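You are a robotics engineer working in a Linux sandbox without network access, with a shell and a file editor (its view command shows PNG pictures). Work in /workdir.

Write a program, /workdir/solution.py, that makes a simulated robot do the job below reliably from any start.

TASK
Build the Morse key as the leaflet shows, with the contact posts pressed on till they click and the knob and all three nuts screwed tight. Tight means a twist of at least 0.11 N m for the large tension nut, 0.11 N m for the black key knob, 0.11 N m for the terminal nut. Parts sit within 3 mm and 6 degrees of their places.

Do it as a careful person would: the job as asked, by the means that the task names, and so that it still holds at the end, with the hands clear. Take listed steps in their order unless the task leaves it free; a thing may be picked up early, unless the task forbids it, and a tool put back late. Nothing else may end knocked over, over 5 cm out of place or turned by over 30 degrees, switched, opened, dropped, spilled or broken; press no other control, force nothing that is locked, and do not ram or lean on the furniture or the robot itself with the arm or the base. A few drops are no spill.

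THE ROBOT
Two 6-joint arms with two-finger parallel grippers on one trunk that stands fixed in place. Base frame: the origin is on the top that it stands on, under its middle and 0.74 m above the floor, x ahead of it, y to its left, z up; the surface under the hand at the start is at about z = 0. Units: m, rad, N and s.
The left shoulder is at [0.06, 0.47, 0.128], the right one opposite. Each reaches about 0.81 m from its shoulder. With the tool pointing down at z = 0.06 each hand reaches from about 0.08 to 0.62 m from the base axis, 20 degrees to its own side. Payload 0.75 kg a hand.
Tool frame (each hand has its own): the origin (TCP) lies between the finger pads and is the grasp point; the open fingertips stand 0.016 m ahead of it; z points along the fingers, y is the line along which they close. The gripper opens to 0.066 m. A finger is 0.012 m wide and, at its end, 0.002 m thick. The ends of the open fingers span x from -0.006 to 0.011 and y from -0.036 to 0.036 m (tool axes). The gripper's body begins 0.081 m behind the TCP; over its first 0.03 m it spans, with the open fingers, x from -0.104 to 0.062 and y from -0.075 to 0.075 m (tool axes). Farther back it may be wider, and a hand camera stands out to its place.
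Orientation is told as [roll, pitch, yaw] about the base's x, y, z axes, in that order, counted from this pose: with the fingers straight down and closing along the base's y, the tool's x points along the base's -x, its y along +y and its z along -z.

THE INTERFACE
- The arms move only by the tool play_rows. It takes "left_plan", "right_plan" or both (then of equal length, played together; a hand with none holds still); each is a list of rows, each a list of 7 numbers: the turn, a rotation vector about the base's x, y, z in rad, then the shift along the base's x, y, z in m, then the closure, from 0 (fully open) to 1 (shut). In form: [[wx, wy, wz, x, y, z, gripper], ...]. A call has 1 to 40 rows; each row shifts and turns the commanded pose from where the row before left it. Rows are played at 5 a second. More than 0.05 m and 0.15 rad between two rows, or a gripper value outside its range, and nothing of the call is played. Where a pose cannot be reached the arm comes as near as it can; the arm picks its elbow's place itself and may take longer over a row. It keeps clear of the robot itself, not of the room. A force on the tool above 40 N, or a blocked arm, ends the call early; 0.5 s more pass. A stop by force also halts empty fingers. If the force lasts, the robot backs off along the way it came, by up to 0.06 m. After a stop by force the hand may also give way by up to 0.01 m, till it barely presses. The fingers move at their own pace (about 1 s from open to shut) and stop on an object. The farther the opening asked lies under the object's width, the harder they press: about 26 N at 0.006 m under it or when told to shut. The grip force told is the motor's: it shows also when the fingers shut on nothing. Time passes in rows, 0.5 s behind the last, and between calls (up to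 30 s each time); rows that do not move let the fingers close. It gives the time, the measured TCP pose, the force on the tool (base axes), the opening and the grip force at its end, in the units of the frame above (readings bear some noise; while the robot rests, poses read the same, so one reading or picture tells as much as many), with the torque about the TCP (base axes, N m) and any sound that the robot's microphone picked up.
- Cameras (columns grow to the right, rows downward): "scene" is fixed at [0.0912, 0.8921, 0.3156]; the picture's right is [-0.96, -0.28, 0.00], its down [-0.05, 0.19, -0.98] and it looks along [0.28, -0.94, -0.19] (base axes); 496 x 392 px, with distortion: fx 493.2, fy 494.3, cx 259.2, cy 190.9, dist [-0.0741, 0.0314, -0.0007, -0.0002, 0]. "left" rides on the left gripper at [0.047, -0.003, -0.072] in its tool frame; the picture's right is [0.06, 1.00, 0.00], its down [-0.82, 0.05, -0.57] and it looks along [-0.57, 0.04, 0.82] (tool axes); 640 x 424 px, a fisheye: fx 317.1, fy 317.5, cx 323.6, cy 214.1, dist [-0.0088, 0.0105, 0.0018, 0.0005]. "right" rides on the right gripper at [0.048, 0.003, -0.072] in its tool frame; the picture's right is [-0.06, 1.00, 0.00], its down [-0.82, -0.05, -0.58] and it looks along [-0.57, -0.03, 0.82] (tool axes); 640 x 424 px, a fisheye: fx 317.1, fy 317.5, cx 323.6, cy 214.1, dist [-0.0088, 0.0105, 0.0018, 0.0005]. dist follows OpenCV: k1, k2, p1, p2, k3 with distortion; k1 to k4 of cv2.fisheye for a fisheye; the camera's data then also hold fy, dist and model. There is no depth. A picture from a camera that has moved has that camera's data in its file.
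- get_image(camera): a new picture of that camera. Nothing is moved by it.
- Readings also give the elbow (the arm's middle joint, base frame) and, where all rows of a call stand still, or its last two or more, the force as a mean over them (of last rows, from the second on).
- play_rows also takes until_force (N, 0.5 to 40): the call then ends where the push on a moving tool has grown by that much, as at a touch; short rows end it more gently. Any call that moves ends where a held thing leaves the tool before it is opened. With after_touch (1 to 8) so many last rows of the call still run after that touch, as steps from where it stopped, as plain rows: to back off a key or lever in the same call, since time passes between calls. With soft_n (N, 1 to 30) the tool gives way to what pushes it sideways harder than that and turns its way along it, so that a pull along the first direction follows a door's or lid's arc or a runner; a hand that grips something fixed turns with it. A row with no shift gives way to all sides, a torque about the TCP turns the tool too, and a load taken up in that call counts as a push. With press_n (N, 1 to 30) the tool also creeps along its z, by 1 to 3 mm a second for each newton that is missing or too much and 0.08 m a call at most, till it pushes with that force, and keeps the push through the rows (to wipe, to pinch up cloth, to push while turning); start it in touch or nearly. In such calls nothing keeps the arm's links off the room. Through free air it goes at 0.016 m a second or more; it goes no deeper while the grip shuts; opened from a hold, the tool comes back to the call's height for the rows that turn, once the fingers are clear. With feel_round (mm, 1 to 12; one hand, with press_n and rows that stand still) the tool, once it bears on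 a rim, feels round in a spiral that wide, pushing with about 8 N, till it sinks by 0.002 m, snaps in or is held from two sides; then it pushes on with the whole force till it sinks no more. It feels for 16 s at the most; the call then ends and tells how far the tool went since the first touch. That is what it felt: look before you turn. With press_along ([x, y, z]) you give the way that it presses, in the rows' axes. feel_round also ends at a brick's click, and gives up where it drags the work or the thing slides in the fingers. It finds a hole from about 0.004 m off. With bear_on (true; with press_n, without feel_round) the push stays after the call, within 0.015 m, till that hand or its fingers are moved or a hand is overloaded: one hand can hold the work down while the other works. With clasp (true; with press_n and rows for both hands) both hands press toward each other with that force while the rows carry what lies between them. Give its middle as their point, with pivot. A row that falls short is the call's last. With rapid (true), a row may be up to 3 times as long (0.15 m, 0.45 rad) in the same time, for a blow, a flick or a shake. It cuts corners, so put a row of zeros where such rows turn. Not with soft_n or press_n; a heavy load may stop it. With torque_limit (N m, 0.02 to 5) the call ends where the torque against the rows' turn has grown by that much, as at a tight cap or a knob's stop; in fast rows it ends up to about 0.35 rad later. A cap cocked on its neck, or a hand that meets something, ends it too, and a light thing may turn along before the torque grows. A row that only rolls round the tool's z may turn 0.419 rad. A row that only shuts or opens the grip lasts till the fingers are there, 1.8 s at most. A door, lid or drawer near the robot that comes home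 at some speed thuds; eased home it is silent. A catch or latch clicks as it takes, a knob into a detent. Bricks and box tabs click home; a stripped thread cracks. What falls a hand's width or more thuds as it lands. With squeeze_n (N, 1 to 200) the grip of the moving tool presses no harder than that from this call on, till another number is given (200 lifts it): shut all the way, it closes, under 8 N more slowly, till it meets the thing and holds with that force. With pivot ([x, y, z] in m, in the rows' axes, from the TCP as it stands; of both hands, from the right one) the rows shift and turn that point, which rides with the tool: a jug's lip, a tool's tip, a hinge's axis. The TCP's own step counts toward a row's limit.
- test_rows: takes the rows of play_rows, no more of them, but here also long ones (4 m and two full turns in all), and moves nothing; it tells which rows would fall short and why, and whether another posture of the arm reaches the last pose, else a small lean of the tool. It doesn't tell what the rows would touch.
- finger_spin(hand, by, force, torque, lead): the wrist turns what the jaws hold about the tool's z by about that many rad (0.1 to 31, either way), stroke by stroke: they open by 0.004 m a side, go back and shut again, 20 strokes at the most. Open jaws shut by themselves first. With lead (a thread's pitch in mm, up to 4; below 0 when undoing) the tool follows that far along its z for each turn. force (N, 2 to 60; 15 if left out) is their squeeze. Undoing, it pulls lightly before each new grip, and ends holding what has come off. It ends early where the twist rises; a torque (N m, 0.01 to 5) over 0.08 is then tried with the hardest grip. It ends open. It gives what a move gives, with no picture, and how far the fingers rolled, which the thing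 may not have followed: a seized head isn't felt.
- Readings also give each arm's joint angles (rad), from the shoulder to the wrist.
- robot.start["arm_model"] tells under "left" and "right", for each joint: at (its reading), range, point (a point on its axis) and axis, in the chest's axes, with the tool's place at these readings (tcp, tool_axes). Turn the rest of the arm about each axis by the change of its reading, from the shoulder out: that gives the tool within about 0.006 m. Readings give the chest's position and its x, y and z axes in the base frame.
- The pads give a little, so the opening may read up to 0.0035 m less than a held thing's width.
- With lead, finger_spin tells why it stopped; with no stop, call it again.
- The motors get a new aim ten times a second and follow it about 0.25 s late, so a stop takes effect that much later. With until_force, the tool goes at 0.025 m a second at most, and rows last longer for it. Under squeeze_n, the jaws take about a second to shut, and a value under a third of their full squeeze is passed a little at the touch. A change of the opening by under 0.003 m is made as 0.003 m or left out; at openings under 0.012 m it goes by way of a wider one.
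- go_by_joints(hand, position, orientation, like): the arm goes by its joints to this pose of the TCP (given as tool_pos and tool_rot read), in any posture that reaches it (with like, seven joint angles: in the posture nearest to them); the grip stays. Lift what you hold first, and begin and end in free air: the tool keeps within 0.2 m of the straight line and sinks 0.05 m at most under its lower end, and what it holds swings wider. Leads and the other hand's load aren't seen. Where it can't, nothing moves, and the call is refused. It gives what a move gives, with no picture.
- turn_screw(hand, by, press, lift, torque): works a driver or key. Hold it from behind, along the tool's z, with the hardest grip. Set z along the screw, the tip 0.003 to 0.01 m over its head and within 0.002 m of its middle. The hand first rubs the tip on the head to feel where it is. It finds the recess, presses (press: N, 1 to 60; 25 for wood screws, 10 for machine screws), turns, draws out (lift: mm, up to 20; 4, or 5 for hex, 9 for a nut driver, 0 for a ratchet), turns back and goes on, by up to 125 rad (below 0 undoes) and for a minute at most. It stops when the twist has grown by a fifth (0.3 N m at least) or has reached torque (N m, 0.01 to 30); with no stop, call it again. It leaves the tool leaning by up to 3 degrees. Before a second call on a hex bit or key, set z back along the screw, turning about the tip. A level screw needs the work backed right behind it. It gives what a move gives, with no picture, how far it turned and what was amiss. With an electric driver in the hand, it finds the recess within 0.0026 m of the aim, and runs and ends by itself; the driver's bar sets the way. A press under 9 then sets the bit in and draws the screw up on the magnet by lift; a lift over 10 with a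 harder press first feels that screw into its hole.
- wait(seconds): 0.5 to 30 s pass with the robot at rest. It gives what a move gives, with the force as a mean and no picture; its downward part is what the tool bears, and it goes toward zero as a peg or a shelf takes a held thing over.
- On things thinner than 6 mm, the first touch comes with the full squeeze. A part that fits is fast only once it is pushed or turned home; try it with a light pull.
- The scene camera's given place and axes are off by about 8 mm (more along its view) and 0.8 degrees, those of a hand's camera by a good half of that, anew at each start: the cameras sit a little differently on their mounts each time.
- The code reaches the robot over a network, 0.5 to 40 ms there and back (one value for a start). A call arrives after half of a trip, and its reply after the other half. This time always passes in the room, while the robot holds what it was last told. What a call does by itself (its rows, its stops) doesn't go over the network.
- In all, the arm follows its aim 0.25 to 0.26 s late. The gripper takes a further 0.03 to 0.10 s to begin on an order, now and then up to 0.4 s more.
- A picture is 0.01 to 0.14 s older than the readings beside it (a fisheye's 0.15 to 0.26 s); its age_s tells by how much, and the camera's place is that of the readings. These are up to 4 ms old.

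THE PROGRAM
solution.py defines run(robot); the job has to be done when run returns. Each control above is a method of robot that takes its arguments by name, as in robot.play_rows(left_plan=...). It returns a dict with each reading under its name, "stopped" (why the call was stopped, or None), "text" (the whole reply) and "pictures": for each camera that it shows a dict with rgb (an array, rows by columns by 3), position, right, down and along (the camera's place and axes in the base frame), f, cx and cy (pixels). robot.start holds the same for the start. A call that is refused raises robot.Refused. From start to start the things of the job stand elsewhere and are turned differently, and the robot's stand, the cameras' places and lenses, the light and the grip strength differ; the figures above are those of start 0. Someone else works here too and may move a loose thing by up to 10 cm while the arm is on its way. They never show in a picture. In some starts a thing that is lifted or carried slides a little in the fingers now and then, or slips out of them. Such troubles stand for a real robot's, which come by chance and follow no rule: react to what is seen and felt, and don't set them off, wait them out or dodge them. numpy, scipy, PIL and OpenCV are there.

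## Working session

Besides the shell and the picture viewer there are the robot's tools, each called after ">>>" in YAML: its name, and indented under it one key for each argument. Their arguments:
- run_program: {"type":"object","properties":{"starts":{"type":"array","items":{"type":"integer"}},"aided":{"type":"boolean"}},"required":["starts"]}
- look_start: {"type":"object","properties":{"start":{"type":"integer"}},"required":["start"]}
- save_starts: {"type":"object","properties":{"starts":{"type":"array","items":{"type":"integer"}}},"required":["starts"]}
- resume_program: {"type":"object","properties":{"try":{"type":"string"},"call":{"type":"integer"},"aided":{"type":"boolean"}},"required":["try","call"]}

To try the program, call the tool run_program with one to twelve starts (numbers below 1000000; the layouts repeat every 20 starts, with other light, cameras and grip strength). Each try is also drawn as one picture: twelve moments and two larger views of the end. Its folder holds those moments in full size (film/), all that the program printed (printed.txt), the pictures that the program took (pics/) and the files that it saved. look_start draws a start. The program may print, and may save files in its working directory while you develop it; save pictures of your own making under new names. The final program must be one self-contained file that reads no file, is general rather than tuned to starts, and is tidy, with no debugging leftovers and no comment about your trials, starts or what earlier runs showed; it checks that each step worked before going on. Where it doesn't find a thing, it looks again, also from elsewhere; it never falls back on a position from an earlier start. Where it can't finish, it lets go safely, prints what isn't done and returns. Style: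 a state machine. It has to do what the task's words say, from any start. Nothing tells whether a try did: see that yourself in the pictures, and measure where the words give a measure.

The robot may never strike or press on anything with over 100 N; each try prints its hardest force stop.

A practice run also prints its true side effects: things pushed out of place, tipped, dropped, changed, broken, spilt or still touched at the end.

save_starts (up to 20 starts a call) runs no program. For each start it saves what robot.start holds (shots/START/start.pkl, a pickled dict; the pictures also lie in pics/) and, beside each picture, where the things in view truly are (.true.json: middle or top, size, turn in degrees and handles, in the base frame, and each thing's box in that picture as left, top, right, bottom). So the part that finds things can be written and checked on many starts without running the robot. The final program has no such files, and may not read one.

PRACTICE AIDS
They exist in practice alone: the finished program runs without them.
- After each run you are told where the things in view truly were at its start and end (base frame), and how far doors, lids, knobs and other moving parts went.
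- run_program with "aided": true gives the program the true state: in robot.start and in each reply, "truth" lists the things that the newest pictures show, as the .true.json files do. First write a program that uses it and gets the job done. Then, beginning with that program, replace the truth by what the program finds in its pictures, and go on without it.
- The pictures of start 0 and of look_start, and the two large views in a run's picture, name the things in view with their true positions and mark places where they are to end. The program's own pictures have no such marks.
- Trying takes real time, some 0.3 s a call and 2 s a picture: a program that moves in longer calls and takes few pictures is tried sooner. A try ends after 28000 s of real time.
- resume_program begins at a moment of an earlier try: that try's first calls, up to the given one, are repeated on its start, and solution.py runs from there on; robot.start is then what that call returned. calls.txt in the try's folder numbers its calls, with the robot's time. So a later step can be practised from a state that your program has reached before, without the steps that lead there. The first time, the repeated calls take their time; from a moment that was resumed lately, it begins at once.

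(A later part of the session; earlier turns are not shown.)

>>> run_program:
  starts: [137,138,139,140,141,142,143,144,145,146,147,152]
  aided: true

```text
start 137: the program ran to its end; ended at 924 s after 679 calls; force stops 0; side effects: none; picture: runs/038_start137/film.png
truly, at the start (base frame, m): brass bearing cradle middle [0.409, 0.148, 0.027], turned 100.0 degrees; coil spring middle [0.29, 0.179, 0.02], turned 131.0 degrees; brass key lever middle [0.312, -0.195, 0.03], turned -90.0 degrees; white bush middle [0.192, 0.216, 0.014], turned -102.0 degrees; brown finger plate middle [0.38, -0.26, 0.02], turned -90.0 degrees; green collar middle [0.33, 0.187, 0.015], turned 19.0 degrees; red collar middle [0.224, -0.285, 0.015], turned 66.0 degrees; contact post middle [0.422, -0.089, 0.017], turned -15.0 degrees; contact post middle [0.453, 0.028, 0.017], turned -99.0 degrees; large tension nut middle [0.312, -0.246, 0.017], turned 102.0 degrees; black key knob middle [0.171, -0.065, 0.014], turned 168.0 degrees; terminal nut middle [0.252, 0.211, 0.017], turned -150.0 degrees; terminal nut middle [0.447, 0.222, 0.017], turned 176.0 degrees; morse key base middle [0.32, -0.02, 0.043], turned -90.0 degrees; beige job board middle [0.32, -0.02, 0.012], turned -90.0 degrees; duster middle [0.302, 0.451, 0.018], its own corners [[0.232, 0.426, 0.001], [0.18, 0.478, 0.007], [0.45, 0.456, 0.001], [0.328, 0.336, 0.001]], 28% lying open
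truly, at the end (base frame, m): brass bearing cradle middle [0.331, -0.021, 0.045], turned 91.0 degrees; coil spring middle [0.302, -0.023, 0.038], turned 164.0 degrees; brass key lever middle [0.309, -0.021, 0.06], turned -90.0 degrees; white bush middle [0.303, -0.023, 0.062], turned -59.0 degrees; brown finger plate middle [0.247, -0.02, 0.06], turned -121.0 degrees; green collar middle [0.33, 0.187, 0.015], turned 19.0 degrees; red collar middle [0.224, -0.285, 0.015], turned 66.0 degrees; contact post middle [0.275, -0.022, 0.038], turned 73.0 degrees; contact post middle [0.367, -0.021, 0.038], turned -7.0 degrees; large tension nut middle [0.303, -0.022, 0.072], turned 53.0 degrees; black key knob middle [0.247, -0.021, 0.077], turned 111.0 degrees; terminal nut middle [0.252, 0.211, 0.017], turned -150.0 degrees; terminal nut middle [0.447, 0.222, 0.017], turned 176.0 degrees; morse key base middle [0.317, -0.022, 0.043], turned -89.0 degrees; beige job board middle [0.32, -0.02, 0.012], turned -90.0 degrees; morse key leaflet middle [0.592, -0.046, 0.133], turned -90.0 degrees
Setback: the contact post was not where it had been seen.
The large tension nut is tight: 0.18 N m after 6.1 turns.
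The black key knob is tight: 0.37 N m after 6.2 turns.
Setback: the black key knob stays off its place.
Setback: the black key knob stays off its place.
halt done 9 CHOOSE sim 924 real 2513 cpu 111 mem 211

start 138: the program ran to its end; ended at 960 s after 658 calls; force stops 0; side effects: none; picture: runs/038_start138/film.png
truly, at the start (base frame, m): brass bearing cradle middle [0.356, -0.213, 0.027], turned 9.0 degrees; coil spring middle [0.16, -0.012, 0.006], turned 90.0 degrees; brass key lever middle [0.275, -0.264, 0.026], turned 88.0 degrees; white bush middle [0.365, 0.124, 0.014], turned -126.0 degrees; brown finger plate middle [0.38, -0.36, 0.02], turned -90.0 degrees; green collar middle [0.318, 0.104, 0.015], turned 85.0 degrees; red collar middle [0.183, -0.182, 0.015], turned 14.0 degrees; contact post middle [0.45, 0.031, 0.017], turned 130.0 degrees; contact post middle [0.442, -0.021, 0.017], turned -153.0 degrees; large tension nut middle [0.395, -0.413, 0.017], turned 74.0 degrees; black key knob middle [0.312, -0.321, 0.024], turned -93.0 degrees; terminal nut middle [0.156, 0.107, 0.007], turned 11.0 degrees; terminal nut middle [0.187, -0.063, 0.017], turned -27.0 degrees; duster middle [0.302, 0.351, 0.018], its own corners [[0.232, 0.326, 0.001], [0.18, 0.378, 0.007], [0.45, 0.356, 0.001], [0.328, 0.236, 0.001]], 28% lying open; morse key base middle [0.32, -0.12, 0.043], turned -90.0 degrees; beige job board middle [0.32, -0.12, 0.012], turned -90.0 degrees
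truly, at the end (base frame, m): brass bearing cradle middle [0.329, -0.125, 0.045], turned -86.0 degrees; coil spring middle [0.301, -0.127, 0.038], turned -110.0 degrees; brass key lever middle [0.307, -0.126, 0.06], turned -86.0 degrees; white bush middle [0.3, -0.128, 0.062], turned -136.0 degrees; brown finger plate middle [0.245, -0.13, 0.06], turned -104.0 degrees; green collar middle [0.318, 0.104, 0.015], turned 85.0 degrees; red collar middle [0.183, -0.182, 0.015], turned 14.0 degrees; contact post middle [0.272, -0.129, 0.038], turned 129.0 degrees; contact post middle [0.364, -0.123, 0.038], turned 95.0 degrees; large tension nut middle [0.3, -0.128, 0.072], turned 61.0 degrees; black key knob middle [0.245, -0.13, 0.077], turned -102.0 degrees; terminal nut middle [0.156, 0.107, 0.007], turned 11.0 degrees; terminal nut middle [0.187, -0.063, 0.017], turned -27.0 degrees; morse key base middle [0.314, -0.127, 0.043], turned -86.0 degrees; beige job board middle [0.32, -0.12, 0.012], turned -90.0 degrees; duster middle [0.302, 0.351, 0.018], its own corners [[0.232, 0.326, 0.001], [0.18, 0.378, 0.007], [0.45, 0.356, 0.001], [0.328, 0.236, 0.001]], 28% lying open
Setback: the contact post was not found.
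Setback: the coil spring slid in the fingers.
The large tension nut is tight: 0.24 N m after 6.2 turns.
The black key knob is tight: 0.24 N m after 6.1 turns.
Setback: the black key knob stays off its place.
halt done 9 CHOOSE sim 960 real 2714 cpu 153 mem 210

start 139: the program ran to its end; ended at 1024 s after 687 calls; force stops 0; side effects: none; picture: runs/038_start139/film.png
truly, at the start (base frame, m): brass bearing cradle middle [0.42, 0.206, 0.027], turned -108.0 degrees; coil spring middle [0.209, 0.074, 0.02], turned 115.0 degrees; brass key lever middle [0.286, -0.1, 0.022], turned -46.0 degrees; white bush middle [0.196, 0.244, 0.014], turned 82.0 degrees; brown finger plate middle [0.38, -0.21, 0.02], turned -90.0 degrees; green collar middle [0.233, 0.293, 0.015], turned -118.0 degrees; red collar middle [0.248, -0.284, 0.007], turned -19.0 degrees; contact post middle [0.381, -0.044, 0.017], turned 113.0 degrees; contact post middle [0.339, 0.114, 0.017], turned 177.0 degrees; large tension nut middle [0.212, -0.006, 0.017], turned 10.0 degrees; black key knob middle [0.435, -0.252, 0.024], turned 179.0 degrees; terminal nut middle [0.304, 0.168, 0.017], turned 148.0 degrees; terminal nut middle [0.319, 0.266, 0.017], turned 92.0 degrees; morse key base middle [0.32, 0.03, 0.043], turned -90.0 degrees; beige job board middle [0.32, 0.03, 0.012], turned -90.0 degrees; morse key leaflet middle [0.58, 0.032, 0.133], turned -88.0 degrees
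truly, at the end (base frame, m): brass bearing cradle middle [0.333, 0.03, 0.045], turned -89.0 degrees; coil spring middle [0.303, 0.03, 0.038], turned 170.0 degrees; brass key lever middle [0.311, 0.029, 0.06], turned -89.0 degrees; white bush middle [0.304, 0.029, 0.062], turned 94.0 degrees; brown finger plate middle [0.248, 0.029, 0.06], turned -128.0 degrees; green collar middle [0.233, 0.293, 0.015], turned -118.0 degrees; red collar middle [0.248, -0.284, 0.007], turned -19.0 degrees; contact post middle [0.276, 0.029, 0.038], turned -104.0 degrees; contact post middle [0.368, 0.03, 0.038], turned 13.0 degrees; large tension nut middle [0.304, 0.029, 0.072], turned 33.0 degrees; black key knob middle [0.249, 0.029, 0.077], turned 177.0 degrees; terminal nut middle [0.304, 0.168, 0.017], turned 148.0 degrees; terminal nut middle [0.319, 0.266, 0.017], turned 92.0 degrees; morse key base middle [0.318, 0.03, 0.043], turned -89.0 degrees; beige job board middle [0.32, 0.03, 0.012], turned -90.0 degrees; duster middle [0.302, 0.501, 0.018], its own corners [[0.232, 0.476, 0.001], [0.18, 0.528, 0.007], [0.45, 0.507, 0.001], [0.328, 0.386, 0.001]], 28% lying open
Setback: the contact post slipped from the fingers.
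Setback: the contact post was not where it had been seen.
Setback: the coil spring was not where it had been seen.
The large tension nut is tight: 0.18 N m after 6.1 turns.
The black key knob is tight: 0.29 N m after 6.1 turns.
Setback: the black key knob stays off its place.
halt done 9 CHOOSE sim 1024 real 2794 cpu 147 mem 210

start 140: the program ran to its end; ended at 884 s after 619 calls; force stops 0; side effects: none; picture: runs/038_start140/film.png
truly, at the start (base frame, m): brass bearing cradle middle [0.495, 0.172, 0.027], turned -175.0 degrees; coil spring middle [0.444, 0.303, 0.02], turned -106.0 degrees; brass key lever middle [0.475, -0.275, 0.021], turned -14.0 degrees; white bush middle [0.288, 0.225, 0.014], turned -96.0 degrees; brown finger plate middle [0.43, -0.21, 0.02], turned -90.0 degrees; green collar middle [0.325, 0.31, 0.015], turned 23.0 degrees; red collar middle [0.254, -0.087, 0.015], turned -18.0 degrees; contact post middle [0.407, 0.203, 0.017], turned -119.0 degrees; contact post middle [0.533, -0.011, 0.007], turned -57.0 degrees; large tension nut middle [0.342, 0.116, 0.017], turned -87.0 degrees; black key knob middle [0.346, -0.111, 0.024], turned 8.0 degrees; terminal nut middle [0.254, 0.148, 0.017], turned 58.0 degrees; terminal nut middle [0.286, 0.304, 0.017], turned 135.0 degrees; morse key base middle [0.37, 0.03, 0.043], turned -90.0 degrees; beige job board middle [0.37, 0.03, 0.012], turned -90.0 degrees; duster middle [0.352, 0.501, 0.018], its own corners [[0.282, 0.476, 0.001], [0.23, 0.528, 0.007], [0.5, 0.506, 0.001], [0.378, 0.386, 0.001]], 28% lying open
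truly, at the end (base frame, m): brass bearing cradle middle [0.383, 0.031, 0.045], turned -90.0 degrees; coil spring middle [0.356, 0.03, 0.038], turned -88.0 degrees; brass key lever middle [0.361, 0.031, 0.06], turned -92.0 degrees; white bush middle [0.355, 0.03, 0.062], turned -102.0 degrees; brown finger plate middle [0.299, 0.033, 0.06], turned -131.0 degrees; green collar middle [0.325, 0.31, 0.015], turned 22.0 degrees; red collar middle [0.254, -0.087, 0.015], turned -18.0 degrees; contact post middle [0.327, 0.031, 0.038], turned -111.0 degrees; contact post middle [0.419, 0.03, 0.038], turned 21.0 degrees; large tension nut middle [0.355, 0.03, 0.072], turned -175.0 degrees; black key knob middle [0.299, 0.033, 0.076], turned -35.0 degrees; terminal nut middle [0.254, 0.148, 0.017], turned 58.0 degrees; terminal nut middle [0.286, 0.304, 0.017], turned 135.0 degrees; morse key base middle [0.369, 0.03, 0.043], turned -90.0 degrees; beige job board middle [0.37, 0.03, 0.012], turned -90.0 degrees; morse key leaflet middle [0.646, 0.034, 0.133], turned -90.0 degrees
Setback: the contact post was not where it had been seen.
The large tension nut is tight: 0.30 N m after 6.2 turns.
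The black key knob is tight: 0.27 N m after 6.2 turns.
Setback: the black key knob stays off its place.
Setback: the black key knob stays off its place.
halt done 9 CHOOSE sim 884 real 2423 cpu 88 mem 211

start 141: the program ran to its end; ended at 997 s after 710 calls; force stops 0; side effects: none; picture: runs/038_start141/film.png
truly, at the start (base frame, m): brass bearing cradle middle [0.438, 0.136, 0.027], turned 74.0 degrees; coil spring middle [0.297, -0.236, 0.02], turned 11.0 degrees; brass key lever middle [0.388, -0.361, 0.022], turned -32.0 degrees; white bush middle [0.165, -0.108, 0.007], turned 104.0 degrees; brown finger plate middle [0.38, -0.31, 0.02], turned -90.0 degrees; green collar middle [0.398, 0.213, 0.015], turned -169.0 degrees; red collar middle [0.199, -0.28, 0.015], turned -31.0 degrees; contact post middle [0.433, -0.002, 0.017], turned -95.0 degrees; contact post middle [0.472, 0.018, 0.007], turned -135.0 degrees; large tension nut middle [0.292, -0.185, 0.017], turned 28.0 degrees; black key knob middle [0.29, -0.31, 0.024], turned -90.0 degrees; terminal nut middle [0.193, -0.031, 0.017], turned -147.0 degrees; terminal nut middle [0.217, 0.188, 0.017], turned 117.0 degrees; morse key base middle [0.32, -0.07, 0.043], turned -90.0 degrees; beige job board middle [0.32, -0.07, 0.012], turned -90.0 degrees; morse key leaflet middle [0.589, -0.074, 0.133], turned -90.0 degrees
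truly, at the end (base frame, m): brass bearing cradle middle [0.331, -0.073, 0.045], turned -87.0 degrees; coil spring middle [0.303, -0.075, 0.038], turned -13.0 degrees; brass key lever middle [0.309, -0.073, 0.06], turned -88.0 degrees; white bush middle [0.304, -0.074, 0.062], turned -161.0 degrees; brown finger plate middle [0.247, -0.075, 0.06], turned -117.0 degrees; green collar middle [0.397, 0.213, 0.015], turned -169.0 degrees; red collar middle [0.199, -0.28, 0.015], turned -31.0 degrees; contact post middle [0.275, -0.075, 0.038], turned 102.0 degrees; contact post middle [0.367, -0.071, 0.038], turned 166.0 degrees; large tension nut middle [0.303, -0.074, 0.072], turned -19.0 degrees; black key knob middle [0.247, -0.075, 0.077], turned -100.0 degrees; terminal nut middle [0.193, -0.031, 0.017], turned -147.0 degrees; terminal nut middle [0.217, 0.188, 0.017], turned 117.0 degrees; morse key base middle [0.317, -0.074, 0.043], turned -87.0 degrees; beige job board middle [0.319, -0.07, 0.012], turned -90.0 degrees; duster middle [0.302, 0.401, 0.018], its own corners [[0.232, 0.376, 0.001], [0.18, 0.428, 0.007], [0.45, 0.407, 0.001], [0.328, 0.286, 0.001]], 28% lying open
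Setback: the contact post could not be gripped.
Setback: the contact post did not click.
The large tension nut is tight: 0.17 N m after 6.1 turns.
The black key knob is tight: 0.18 N m after 6.1 turns.
Setback: the black key knob stays off its place.
Setback: the black key knob stays off its place.
halt done 9 CHOOSE sim 998 real 2737 cpu 115 mem 210

start 142: the program ran to its end; ended at 907 s after 658 calls; force stops 0; side effects: none; picture: runs/038_start142/film.png
truly, at the start (base frame, m): brass bearing cradle middle [0.45, 0.123, 0.027], turned -101.0 degrees; coil spring middle [0.286, -0.168, 0.02], turned -158.0 degrees; brass key lever middle [0.432, -0.36, 0.022], turned 156.0 degrees; white bush middle [0.336, 0.2, 0.014], turned -172.0 degrees; brown finger plate middle [0.38, -0.31, 0.02], turned -90.0 degrees; green collar middle [0.158, 0.031, 0.005], turned 67.0 degrees; red collar middle [0.22, -0.162, 0.015], turned 47.0 degrees; contact post middle [0.433, -0.032, 0.017], turned -68.0 degrees; contact post middle [0.418, -0.257, 0.017], turned 10.0 degrees; large tension nut middle [0.282, 0.071, 0.017], turned -166.0 degrees; black key knob middle [0.31, -0.317, 0.024], turned -54.0 degrees; terminal nut middle [0.201, 0.096, 0.017], turned 60.0 degrees; terminal nut middle [0.237, 0.165, 0.017], turned -36.0 degrees; morse key base middle [0.32, -0.07, 0.043], turned -90.0 degrees; beige job board middle [0.32, -0.07, 0.012], turned -90.0 degrees; duster middle [0.302, 0.401, 0.018], its own corners [[0.232, 0.376, 0.001], [0.18, 0.428, 0.007], [0.45, 0.407, 0.001], [0.328, 0.286, 0.001]], 28% lying open
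truly, at the end (base frame, m): brass bearing cradle middle [0.333, -0.072, 0.045], turned -89.0 degrees; coil spring middle [0.304, -0.073, 0.038], turned 177.0 degrees; brass key lever middle [0.311, -0.073, 0.06], turned -89.0 degrees; white bush middle [0.305, -0.072, 0.062], turned -31.0 degrees; brown finger plate middle [0.249, -0.074, 0.06], turned -134.0 degrees; green collar middle [0.158, 0.031, 0.005], turned 67.0 degrees; red collar middle [0.22, -0.162, 0.015], turned 47.0 degrees; contact post middle [0.276, -0.073, 0.038], turned 92.0 degrees; contact post middle [0.368, -0.071, 0.038], turned -8.0 degrees; large tension nut middle [0.304, -0.072, 0.072], turned 124.0 degrees; black key knob middle [0.249, -0.074, 0.077], turned -67.0 degrees; terminal nut middle [0.201, 0.096, 0.017], turned 60.0 degrees; terminal nut middle [0.237, 0.165, 0.017], turned -36.0 degrees; morse key base middle [0.318, -0.072, 0.043], turned -89.0 degrees; beige job board middle [0.32, -0.07, 0.012], turned -90.0 degrees; duster middle [0.302, 0.401, 0.018], its own corners [[0.232, 0.376, 0.001], [0.18, 0.428, 0.007], [0.45, 0.407, 0.001], [0.328, 0.286, 0.001]], 28% lying open
The large tension nut is tight: 0.21 N m after 6.1 turns.
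The black key knob is tight: 0.32 N m after 6.1 turns.
Setback: the black key knob stays off its place.
halt done 9 CHOOSE sim 907 real 2518 cpu 78 mem 211

start 143: the program ran to its end; ended at 903 s after 656 calls; force stops 0; side effects: none; picture: runs/038_start143/film.png
truly, at the start (base frame, m): brass bearing cradle middle [0.494, -0.047, 0.027], turned 51.0 degrees; coil spring middle [0.344, -0.171, 0.02], turned 153.0 degrees; brass key lever middle [0.362, -0.245, 0.03], turned -90.0 degrees; white bush middle [0.465, 0.181, 0.014], turned -20.0 degrees; brown finger plate middle [0.43, -0.31, 0.02], turned -90.0 degrees; green collar middle [0.469, 0.241, 0.007], turned 1.0 degrees; red collar middle [0.269, -0.235, 0.015], turned -69.0 degrees; contact post middle [0.486, -0.099, 0.017], turned 67.0 degrees; contact post middle [0.489, -0.189, 0.017], turned -121.0 degrees; large tension nut middle [0.38, -0.175, 0.017], turned -90.0 degrees; black key knob middle [0.34, -0.31, 0.024], turned -90.0 degrees; terminal nut middle [0.301, 0.073, 0.017], turned -54.0 degrees; terminal nut middle [0.236, -0.015, 0.017], turned 100.0 degrees; morse key base middle [0.37, -0.07, 0.043], turned -90.0 degrees; beige job board middle [0.37, -0.07, 0.012], turned -90.0 degrees; morse key leaflet middle [0.638, -0.04, 0.133], turned -91.0 degrees
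truly, at the end (base frame, m): brass bearing cradle middle [0.382, -0.072, 0.045], turned -88.0 degrees; coil spring middle [0.354, -0.072, 0.038], turned 147.0 degrees; brass key lever middle [0.36, -0.072, 0.06], turned -89.0 degrees; white bush middle [0.354, -0.074, 0.062], turned -179.0 degrees; brown finger plate middle [0.298, -0.073, 0.06], turned -112.0 degrees; green collar middle [0.469, 0.241, 0.007], turned 1.0 degrees; red collar middle [0.269, -0.235, 0.015], turned -69.0 degrees; contact post middle [0.326, -0.074, 0.038], turned -107.0 degrees; contact post middle [0.418, -0.071, 0.038], turned -70.0 degrees; large tension nut middle [0.354, -0.073, 0.072], turned -159.0 degrees; black key knob middle [0.298, -0.073, 0.076], turned -108.0 degrees; terminal nut middle [0.301, 0.073, 0.017], turned -54.0 degrees; terminal nut middle [0.236, -0.015, 0.017], turned 100.0 degrees; morse key base middle [0.368, -0.073, 0.043], turned -88.0 degrees; beige job board middle [0.37, -0.07, 0.012], turned -90.0 degrees; duster middle [0.352, 0.401, 0.018], its own corners [[0.282, 0.376, 0.001], [0.23, 0.428, 0.007], [0.5, 0.407, 0.001], [0.378, 0.286, 0.001]], 28% lying open
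The large tension nut is tight: 0.31 N m after 6.2 turns.
The black key knob is tight: 0.34 N m after 6.2 turns.
Setback: the black key knob stays off its place.
Setback: the black key knob stays off its place.
halt done 9 CHOOSE sim 903 real 2524 cpu 97 mem 210

start 144: the program ran to its end; ended at 952 s after 663 calls; force stops 0; side effects: none; picture: runs/038_start144/film.png
truly, at the start (base frame, m): brass bearing cradle middle [0.455, 0.136, 0.027], turned -73.0 degrees; coil spring middle [0.297, 0.201, 0.02], turned -179.0 degrees; brass key lever middle [0.468, -0.303, 0.025], turned 163.0 degrees; white bush middle [0.334, 0.175, 0.014], turned -54.0 degrees; brown finger plate middle [0.43, -0.31, 0.02], turned -90.0 degrees; green collar middle [0.373, 0.203, 0.015], turned -178.0 degrees; red collar middle [0.302, -0.275, 0.015], turned 127.0 degrees; contact post middle [0.483, -0.032, 0.017], turned 148.0 degrees; contact post middle [0.485, -0.201, 0.017], turned 66.0 degrees; large tension nut middle [0.24, 0.049, 0.017], turned -166.0 degrees; black key knob middle [0.363, -0.211, 0.024], turned -165.0 degrees; terminal nut middle [0.249, -0.099, 0.017], turned 55.0 degrees; terminal nut middle [0.198, -0.032, 0.007], turned 124.0 degrees; morse key base middle [0.37, -0.07, 0.043], turned -90.0 degrees; beige job board middle [0.37, -0.07, 0.012], turned -90.0 degrees; duster middle [0.352, 0.401, 0.018], its own corners [[0.282, 0.376, 0.001], [0.23, 0.428, 0.007], [0.5, 0.407, 0.001], [0.378, 0.286, 0.001]], 28% lying open
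truly, at the end (base frame, m): brass bearing cradle middle [0.381, -0.073, 0.045], turned 93.0 degrees; coil spring middle [0.353, -0.075, 0.038], turned -17.0 degrees; brass key lever middle [0.359, -0.074, 0.06], turned -88.0 degrees; white bush middle [0.354, -0.074, 0.062], turned 129.0 degrees; brown finger plate middle [0.298, -0.076, 0.06], turned -118.0 degrees; green collar middle [0.373, 0.203, 0.015], turned -178.0 degrees; red collar middle [0.302, -0.275, 0.015], turned 127.0 degrees; contact post middle [0.417, -0.071, 0.038], turned -153.0 degrees; contact post middle [0.326, -0.075, 0.038], turned 94.0 degrees; large tension nut middle [0.354, -0.074, 0.072], turned 97.0 degrees; black key knob middle [0.297, -0.075, 0.076], turned 170.0 degrees; terminal nut middle [0.249, -0.099, 0.017], turned 55.0 degrees; terminal nut middle [0.198, -0.032, 0.007], turned 124.0 degrees; morse key base middle [0.368, -0.073, 0.043], turned -88.0 degrees; beige job board middle [0.37, -0.07, 0.012], turned -90.0 degrees; duster middle [0.352, 0.401, 0.018], its own corners [[0.282, 0.376, 0.001], [0.23, 0.428, 0.007], [0.5, 0.407, 0.001], [0.378, 0.286, 0.001]], 28% lying open
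The large tension nut is tight: 0.31 N m after 6.2 turns.
The black key knob is tight: 0.32 N m after 6.1 turns.
Setback: the black key knob stays off its place.
halt done 9 CHOOSE sim 952 real 2572 cpu 83 mem 210

start 145: the program ran to its end; ended at 925 s after 681 calls; force stops 0; side effects: none; picture: runs/038_start145/film.png
truly, at the start (base frame, m): brass bearing cradle middle [0.379, 0.148, 0.027], turned 62.0 degrees; coil spring middle [0.303, 0.133, 0.02], turned -58.0 degrees; brass key lever middle [0.312, -0.245, 0.03], turned -90.0 degrees; white bush middle [0.277, 0.2, 0.014], turned -74.0 degrees; brown finger plate middle [0.38, -0.31, 0.02], turned -90.0 degrees; green collar middle [0.281, 0.066, 0.015], turned -95.0 degrees; red collar middle [0.157, -0.148, 0.005], turned 160.0 degrees; contact post middle [0.469, -0.191, 0.01], turned 12.0 degrees; contact post middle [0.491, -0.128, 0.007], turned -22.0 degrees; large tension nut middle [0.184, -0.059, 0.017], turned 28.0 degrees; black key knob middle [0.445, -0.315, 0.024], turned 16.0 degrees; terminal nut middle [0.233, 0.075, 0.017], turned 87.0 degrees; terminal nut middle [0.216, -0.1, 0.017], turned -61.0 degrees; morse key base middle [0.32, -0.07, 0.043], turned -90.0 degrees; beige job board middle [0.32, -0.07, 0.012], turned -90.0 degrees; morse key leaflet middle [0.599, -0.072, 0.133], turned -90.0 degrees
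truly, at the end (base frame, m): brass bearing cradle middle [0.332, -0.074, 0.045], turned -87.0 degrees; coil spring middle [0.305, -0.075, 0.038], turned -74.0 degrees; brass key lever middle [0.31, -0.075, 0.06], turned -88.0 degrees; white bush middle [0.303, -0.075, 0.062], turned 89.0 degrees; brown finger plate middle [0.248, -0.077, 0.06], turned -119.0 degrees; green collar middle [0.281, 0.066, 0.015], turned -95.0 degrees; red collar middle [0.157, -0.148, 0.005], turned 160.0 degrees; contact post middle [0.276, -0.076, 0.038], turned -9.0 degrees; contact post middle [0.368, -0.072, 0.038], turned 157.0 degrees; large tension nut middle [0.304, -0.075, 0.072], turned -19.0 degrees; black key knob middle [0.248, -0.077, 0.076], turned 13.0 degrees; terminal nut middle [0.233, 0.075, 0.017], turned 87.0 degrees; terminal nut middle [0.216, -0.1, 0.017], turned -61.0 degrees; morse key base middle [0.318, -0.074, 0.043], turned -88.0 degrees; beige job board middle [0.32, -0.07, 0.012], turned -90.0 degrees; duster middle [0.302, 0.401, 0.018], its own corners [[0.232, 0.376, 0.001], [0.18, 0.428, 0.007], [0.45, 0.407, 0.001], [0.328, 0.286, 0.001]], 28% lying open
Setback: the contact post slid in the fingers.
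The large tension nut is tight: 0.28 N m after 6.2 turns.
The black key knob is tight: 0.30 N m after 6.1 turns.
Setback: the black key knob stays off its place.
halt done 9 CHOOSE sim 925 real 2654 cpu 99 mem 210

start 146: the program ran to its end; ended at 951 s after 667 calls; force stops 0; side effects: none; picture: runs/038_start146/film.png
truly, at the start (base frame, m): brass bearing cradle middle [0.439, 0.149, 0.027], turned -132.0 degrees; coil spring middle [0.309, -0.221, 0.02], turned 128.0 degrees; brass key lever middle [0.424, -0.312, 0.022], turned -3.0 degrees; white bush middle [0.189, 0.127, 0.014], turned 92.0 degrees; brown finger plate middle [0.38, -0.31, 0.02], turned -90.0 degrees; green collar middle [0.225, 0.18, 0.015], turned -34.0 degrees; red collar middle [0.257, -0.369, 0.015], turned 140.0 degrees; contact post middle [0.47, -0.002, 0.007], turned -10.0 degrees; contact post middle [0.438, -0.049, 0.017], turned -146.0 degrees; large tension nut middle [0.295, -0.164, 0.017], turned -176.0 degrees; black key knob middle [0.297, -0.292, 0.024], turned -75.0 degrees; terminal nut middle [0.198, -0.039, 0.017], turned 2.0 degrees; terminal nut middle [0.16, 0.084, 0.008], turned 90.0 degrees; morse key base middle [0.32, -0.07, 0.043], turned -90.0 degrees; beige job board middle [0.32, -0.07, 0.012], turned -90.0 degrees; morse key leaflet middle [0.585, -0.07, 0.133], turned -90.0 degrees
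truly, at the end (base frame, m): brass bearing cradle middle [0.331, -0.073, 0.045], turned 92.0 degrees; coil spring middle [0.302, -0.074, 0.038], turned 95.0 degrees; brass key lever middle [0.309, -0.075, 0.06], turned -88.0 degrees; white bush middle [0.303, -0.074, 0.062], turned -180.0 degrees; brown finger plate middle [0.247, -0.077, 0.06], turned -120.0 degrees; green collar middle [0.224, 0.179, 0.015], turned -34.0 degrees; contact post middle [0.275, -0.075, 0.038], turned -123.0 degrees; contact post middle [0.367, -0.072, 0.038], turned 128.0 degrees; large tension nut middle [0.303, -0.074, 0.072], turned 124.0 degrees; black key knob middle [0.247, -0.077, 0.077], turned -100.0 degrees; terminal nut middle [0.198, -0.039, 0.017], turned 2.0 degrees; terminal nut middle [0.16, 0.084, 0.008], turned 90.0 degrees; morse key base middle [0.317, -0.074, 0.043], turned -88.0 degrees; beige job board middle [0.319, -0.07, 0.012], turned -90.0 degrees; duster middle [0.302, 0.401, 0.018], its own corners [[0.232, 0.376, 0.001], [0.18, 0.428, 0.007], [0.45, 0.406, 0.001], [0.328, 0.286, 0.001]], 28% lying open; morse key leaflet middle [0.585, -0.07, 0.133], turned -90.0 degrees
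Setback: the contact post could not be gripped.
The large tension nut is tight: 0.20 N m after 6.1 turns.
The black key knob is tight: 0.35 N m after 6.2 turns.
Setback: the black key knob stays off its place.
Setback: the black key knob stays off its place.
halt done 9 CHOOSE sim 951 real 2672 cpu 108 mem 212

start 147: the program ran to its end; ended at 851 s after 611 calls; force stops 0; side effects: none; picture: runs/038_start147/film.png
truly, at the start (base frame, m): brass bearing cradle middle [0.476, 0.083, 0.027], turned 95.0 degrees; coil spring middle [0.252, -0.008, 0.02], turned 149.0 degrees; brass key lever middle [0.362, -0.145, 0.03], turned -90.0 degrees; white bush middle [0.295, 0.31, 0.014], turned 143.0 degrees; brown finger plate middle [0.43, -0.21, 0.02], turned -90.0 degrees; green collar middle [0.251, 0.277, 0.015], turned 86.0 degrees; red collar middle [0.251, -0.177, 0.015], turned 123.0 degrees; contact post middle [0.425, 0.203, 0.017], turned -40.0 degrees; contact post middle [0.504, -0.075, 0.017], turned -152.0 degrees; large tension nut middle [0.433, -0.265, 0.017], turned -128.0 degrees; black key knob middle [0.368, -0.207, 0.024], turned 177.0 degrees; terminal nut middle [0.353, 0.25, 0.017], turned -165.0 degrees; terminal nut middle [0.374, 0.285, 0.017], turned -4.0 degrees; morse key base middle [0.37, 0.03, 0.043], turned -90.0 degrees; beige job board middle [0.37, 0.03, 0.012], turned -90.0 degrees; duster middle [0.352, 0.501, 0.018], its own corners [[0.282, 0.476, 0.001], [0.23, 0.528, 0.007], [0.5, 0.507, 0.001], [0.378, 0.386, 0.001]], 28% lying open
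truly, at the end (base frame, m): brass bearing cradle middle [0.383, 0.031, 0.045], turned 90.0 degrees; coil spring middle [0.354, 0.032, 0.038], turned -162.0 degrees; brass key lever middle [0.361, 0.031, 0.06], turned -92.0 degrees; white bush middle [0.355, 0.031, 0.062], turned 117.0 degrees; brown finger plate middle [0.299, 0.033, 0.06], turned -136.0 degrees; green collar middle [0.251, 0.277, 0.015], turned 86.0 degrees; red collar middle [0.251, -0.177, 0.015], turned 123.0 degrees; contact post middle [0.327, 0.032, 0.038], turned 67.0 degrees; contact post middle [0.419, 0.031, 0.038], turned -140.0 degrees; large tension nut middle [0.355, 0.032, 0.072], turned -171.0 degrees; black key knob middle [0.299, 0.033, 0.077], turned 151.0 degrees; terminal nut middle [0.353, 0.25, 0.017], turned -165.0 degrees; terminal nut middle [0.374, 0.285, 0.017], turned -4.0 degrees; morse key base middle [0.369, 0.031, 0.043], turned -91.0 degrees; beige job board middle [0.37, 0.03, 0.012], turned -90.0 degrees; morse key leaflet middle [0.643, 0.026, 0.133], turned -88.0 degrees
The large tension nut is tight: 0.22 N m after 6.2 turns.
The black key knob is tight: 0.27 N m after 6.2 turns.
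Setback: the black key knob stays off its place.
halt done 9 CHOOSE sim 851 real 2385 cpu 100 mem 210

start 152: the program ran to its end; ended at 1158 s after 760 calls; force stops 0; side effects: none; picture: runs/038_start152/film.png
truly, at the start (base frame, m): brass bearing cradle middle [0.494, 0.026, 0.027], turned -177.0 degrees; coil spring middle [0.335, 0.413, 0.006], turned -6.0 degrees; brass key lever middle [0.362, -0.095, 0.03], turned -90.0 degrees; white bush middle [0.321, 0.286, 0.014], turned 126.0 degrees; brown finger plate middle [0.43, -0.16, 0.02], turned -90.0 degrees; green collar middle [0.422, 0.392, 0.007], turned 139.0 degrees; red collar middle [0.271, -0.064, 0.015], turned -4.0 degrees; contact post middle [0.407, 0.192, 0.017], turned 0.0 degrees; contact post middle [0.446, 0.155, 0.017], turned -43.0 degrees; large tension nut middle [0.502, -0.166, 0.017], turned -90.0 degrees; black key knob middle [0.534, -0.237, 0.014], turned 7.0 degrees; terminal nut middle [0.286, 0.276, 0.017], turned -160.0 degrees; terminal nut middle [0.232, 0.269, 0.017], turned 165.0 degrees; morse key base middle [0.37, 0.08, 0.043], turned -90.0 degrees; beige job board middle [0.37, 0.08, 0.012], turned -90.0 degrees; morse key leaflet middle [0.635, 0.08, 0.133], turned -90.0 degrees
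truly, at the end (base frame, m): brass bearing cradle middle [0.382, 0.082, 0.045], turned -92.0 degrees; coil spring middle [0.353, 0.083, 0.038], turned 17.0 degrees; brass key lever middle [0.36, 0.082, 0.06], turned -92.0 degrees; white bush middle [0.354, 0.084, 0.062], turned 109.0 degrees; brown finger plate middle [0.299, 0.084, 0.06], turned -104.0 degrees; green collar middle [0.422, 0.392, 0.007], turned 139.0 degrees; red collar middle [0.271, -0.064, 0.015], turned -4.0 degrees; contact post middle [0.418, 0.081, 0.038], turned -146.0 degrees; contact post middle [0.326, 0.084, 0.038], turned 64.0 degrees; large tension nut middle [0.354, 0.083, 0.072], turned -139.0 degrees; black key knob middle [0.298, 0.085, 0.077], turned -158.0 degrees; terminal nut middle [0.276, 0.214, 0.017], turned -157.0 degrees; terminal nut middle [0.232, 0.269, 0.017], turned 165.0 degrees; morse key base middle [0.368, 0.083, 0.043], turned -92.0 degrees; beige job board middle [0.37, 0.08, 0.012], turned -90.0 degrees; morse key leaflet middle [0.635, 0.08, 0.133], turned -90.0 degrees
Setback: the contact post did not click.
Setback: the coil spring slid in the fingers.
Setback: the coil spring was not seen on its pin.
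Setback: the coil spring slid in the fingers.
Setback: the coil spring slid in the fingers.
The large tension nut is tight: 0.20 N m after 6.2 turns.
The black key knob is tight: 0.27 N m after 6.2 turns.
Setback: the black key knob stays off its place.
halt done 9 CHOOSE sim 1158 real 2901 cpu 126 mem 211
```

```bash
cd /workdir && for d in runs/038_*; do echo "== $d"; awk '/ASIDE/{p=1} p' $d/trace.txt | grep -E "ASIDE|settle|grip" | tr -s ' ' | sed 's/ lever .*//; s/ plate .*//' | tr '\n' ';' | cut -c1-520; echo; done; grep -h -B3 "was not where" runs/038_*/trace.txt | grep -E "confirm" | cut -c1-150; grep -h -B12 "was not where" runs/038_*/trace.txt | grep -E "review" | cut -c1-150
```

```text
== runs/038_start137
 ASIDE seen 2.8 knob [0.7 1.8]; settle 7 [0.1 -0.1 0.1 -0.2 -1.2 0.5]; grip 26.2 31.2; ASIDE seen 2.6 knob [-0.2 2.7]; settle 1 [-0.1 -0.0 -0.0 -0.2 -0.2 -0.5]; grip 26.5 31.2; ASIDE seen 2.4 knob [-0.3 1.7]; settle 2 [0.0 0.1 -0.0 0.2 0.0 1.4]; grip 26.5 30.5; ASIDE seen 1.9 knob [-0.3 1.7];

== runs/038_start138
 ASIDE seen 1.5 knob [-0.3 1.8]; settle 3 [0.3 0.5 -0.2 -0.1 -0.3 -1.5]; grip 26.5 33.1; ASIDE seen 1.8 knob [0.4 0.8]; settle 4 [0.4 -0.0 0.1 -0.3 -0.1 0.7]; grip 26.3 33.3; ASIDE seen 1.1 knob [0.7 1.4];

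== runs/038_start139
 ASIDE seen 0.1 knob [0.7 -0.5]; settle 7 [-0.2 0.9 0.0 -0.2 -0.1 -1.1]; grip 26.4 32.0; ASIDE seen 0.0 knob [0.7 0.5]; settle 3 [0.3 0.1 0.1 -0.4 0.3 -0.7]; grip 26.4 32.1; ASIDE seen -0.5 knob [0.7 0.5];

== runs/038_start140
 ASIDE seen 2.7 knob [-0.3 2.7]; settle 7 [-0.9 -0.6 0.2 -0.5 0.5 1.0]; grip 26.5 32.2; ASIDE seen 2.7 knob [-0.3 1.7]; settle 7 [0.4 0.9 -0.1 -0.2 0.4 -0.1]; grip 26.5 31.5; ASIDE seen 2.5 knob [-0.3 2.8]; settle 3 [-0.6 -0.1 0.1 -0.4 0.4 -0.2]; grip 26.5 32.1; ASIDE seen 2.3 knob [-0.3 2.4];

== runs/038_start141
 ASIDE seen 1.5 knob [-0.2 2.0]; settle 7 [0.3 -0.3 0.1 0.4 0.4 1.5]; grip 26.5 29.6; ASIDE seen 1.6 knob [-0.2 2.0]; settle 3 [-0.4 0.5 -0.4 -0.3 -0.0 -0.3]; grip 26.5 29.2; ASIDE seen 1.4 knob [-0.3 1.0]; settle 7 [-1.5 1.0 -0.1 -0.6 -0.2 0.7]; grip 26.6 30.0; ASIDE seen 0.7 knob [-0.3 1.8];

== runs/038_start142
 ASIDE seen -0.4 knob [0.7 -0.7]; settle 3 [0.4 -0.1 0.0 0.1 0.4 0.2]; grip 26.3 31.9; ASIDE seen -0.3 knob [0.7 -0.7]; settle 7 [-1.2 0.6 0.0 0.7 0.3 0.8]; grip 26.3 31.9; ASIDE seen -0.4 knob [0.7 -0.7];

== runs/038_start143
 ASIDE seen 1.3 knob [-0.3 2.1]; settle 7 [0.6 -0.3 -0.1 -0.1 -0.3 1.1]; grip 26.4 32.7; ASIDE seen 2.1 knob [0.7 1.7]; settle 7 [-0.1 0.5 0.1 -0.6 0.6 -0.2]; grip 26.4 33.0; ASIDE seen 1.5 knob [-0.3 1.3]; settle 7 [-1.6 0.5 -0.0 0.2 -0.7 0.7]; grip 26.4 33.3; ASIDE seen 0.9 knob [-0.2 2.0];

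== runs/038_start144
 ASIDE seen 0.5 knob [-1.3 1.0]; settle 7 [1.1 -0.7 0.1 0.8 0.3 0.5]; grip 26.6 32.6; ASIDE seen 0.2 knob [-1.3 1.0]; settle 2 [0.3 0.3 -0.1 0.2 0.1 0.5]; grip 26.6 32.7; ASIDE seen -0.0 knob [-1.0 1.0];

== runs/038_start145
 ASIDE seen 0.2 knob [-0.3 -0.0]; settle 7 [0.9 -0.2 -0.1 -0.7 -0.1 -0.3]; grip 26.6 33.0; ASIDE seen 0.7 knob [-0.3 -0.0]; settle 3 [0.3 0.5 0.1 -0.4 -0.3 0.1]; grip 26.6 32.9; ASIDE seen 0.4 knob [-0.3 -0.0];

== runs/038_start146
 ASIDE seen -1.6 knob [-0.3 -1.0]; settle 4 [0.8 -0.6 -0.0 -0.4 -0.1 -0.2]; grip 26.5 27.0; ASIDE seen -1.2 knob [-0.3 -1.0]; settle 1 [0.3 0.0 -0.3 -0.2 -0.2 1.1]; grip 26.5 27.5; ASIDE seen -1.4 knob [-0.3 -1.0]; settle 7 [-1.2 0.4 0.4 -0.1 0.6 1.5]; grip 26.5 27.3; ASIDE seen -1.9 knob [-0.3 -1.0];

== runs/038_start147
 ASIDE seen 0.9 knob [-0.3 0.5]; settle 1 [0.2 0.1 0.1 0.2 0.0 0.1]; grip 26.4 25.1; ASIDE seen 0.7 knob [-0.3 0.5]; settle 2 [-0.8 0.4 0.1 -0.3 -0.3 0.4]; grip 26.4 25.1; ASIDE seen 0.8 knob [-0.3 0.5];

== runs/038_start152
 ASIDE seen -0.7 knob [-0.3 -1.0]; settle 1 [-0.1 -0.4 -0.1 -0.2 -0.1 1.2]; grip 26.6 19.5; ASIDE seen -0.6 knob [-0.3 -1.0]; settle 7 [-0.4 0.2 0.0 0.1 -0.2 -1.4]; grip 26.6 19.7; ASIDE seen -1.1 knob [-0.3 -0.0];

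   confirm 0.70 [56.0 -89.9 17.0] t90 d-65 by [2.2 0.6 0.0] true [54 -89 17] t90 y30
   confirm 0.65 [29.7 -121.0 16.9] t90 d-92 by [2.5 -0.1 -0.0] true [27 -119 17] t90 y0
   confirm 0.74 [-110.1 43.0 19.8] t0 d134 by [0.5 -1.7 0.1] true [-111 44 20] t0 y115
   confirm 0.55 [40.1 171.8 17.1] t90 d-120 by [2.3 -1.7 0.1] true [37 173 17] t91 y-119
   review True post 0.94 nut 0.71 spring 0.66 [54.5 -90.1 17.0] t90 d-60 true [54 -89 17] t90 y30
   review True post 0.94 spring 0.71 nut 0.66 bush 0.48 [27.5 -120.9 17.0] t90 d-90 true [27 -119 17] t90 y0
   review True spring 0.99 [-110.6 44.7 19.7] t0 d106 true [-111 44 20] t0 y115
   review True post 0.88 nut 0.64 spring 0.61 [37.8 173.5 17.1] t90 d-120 true [37 173 17] t91 y-119
```

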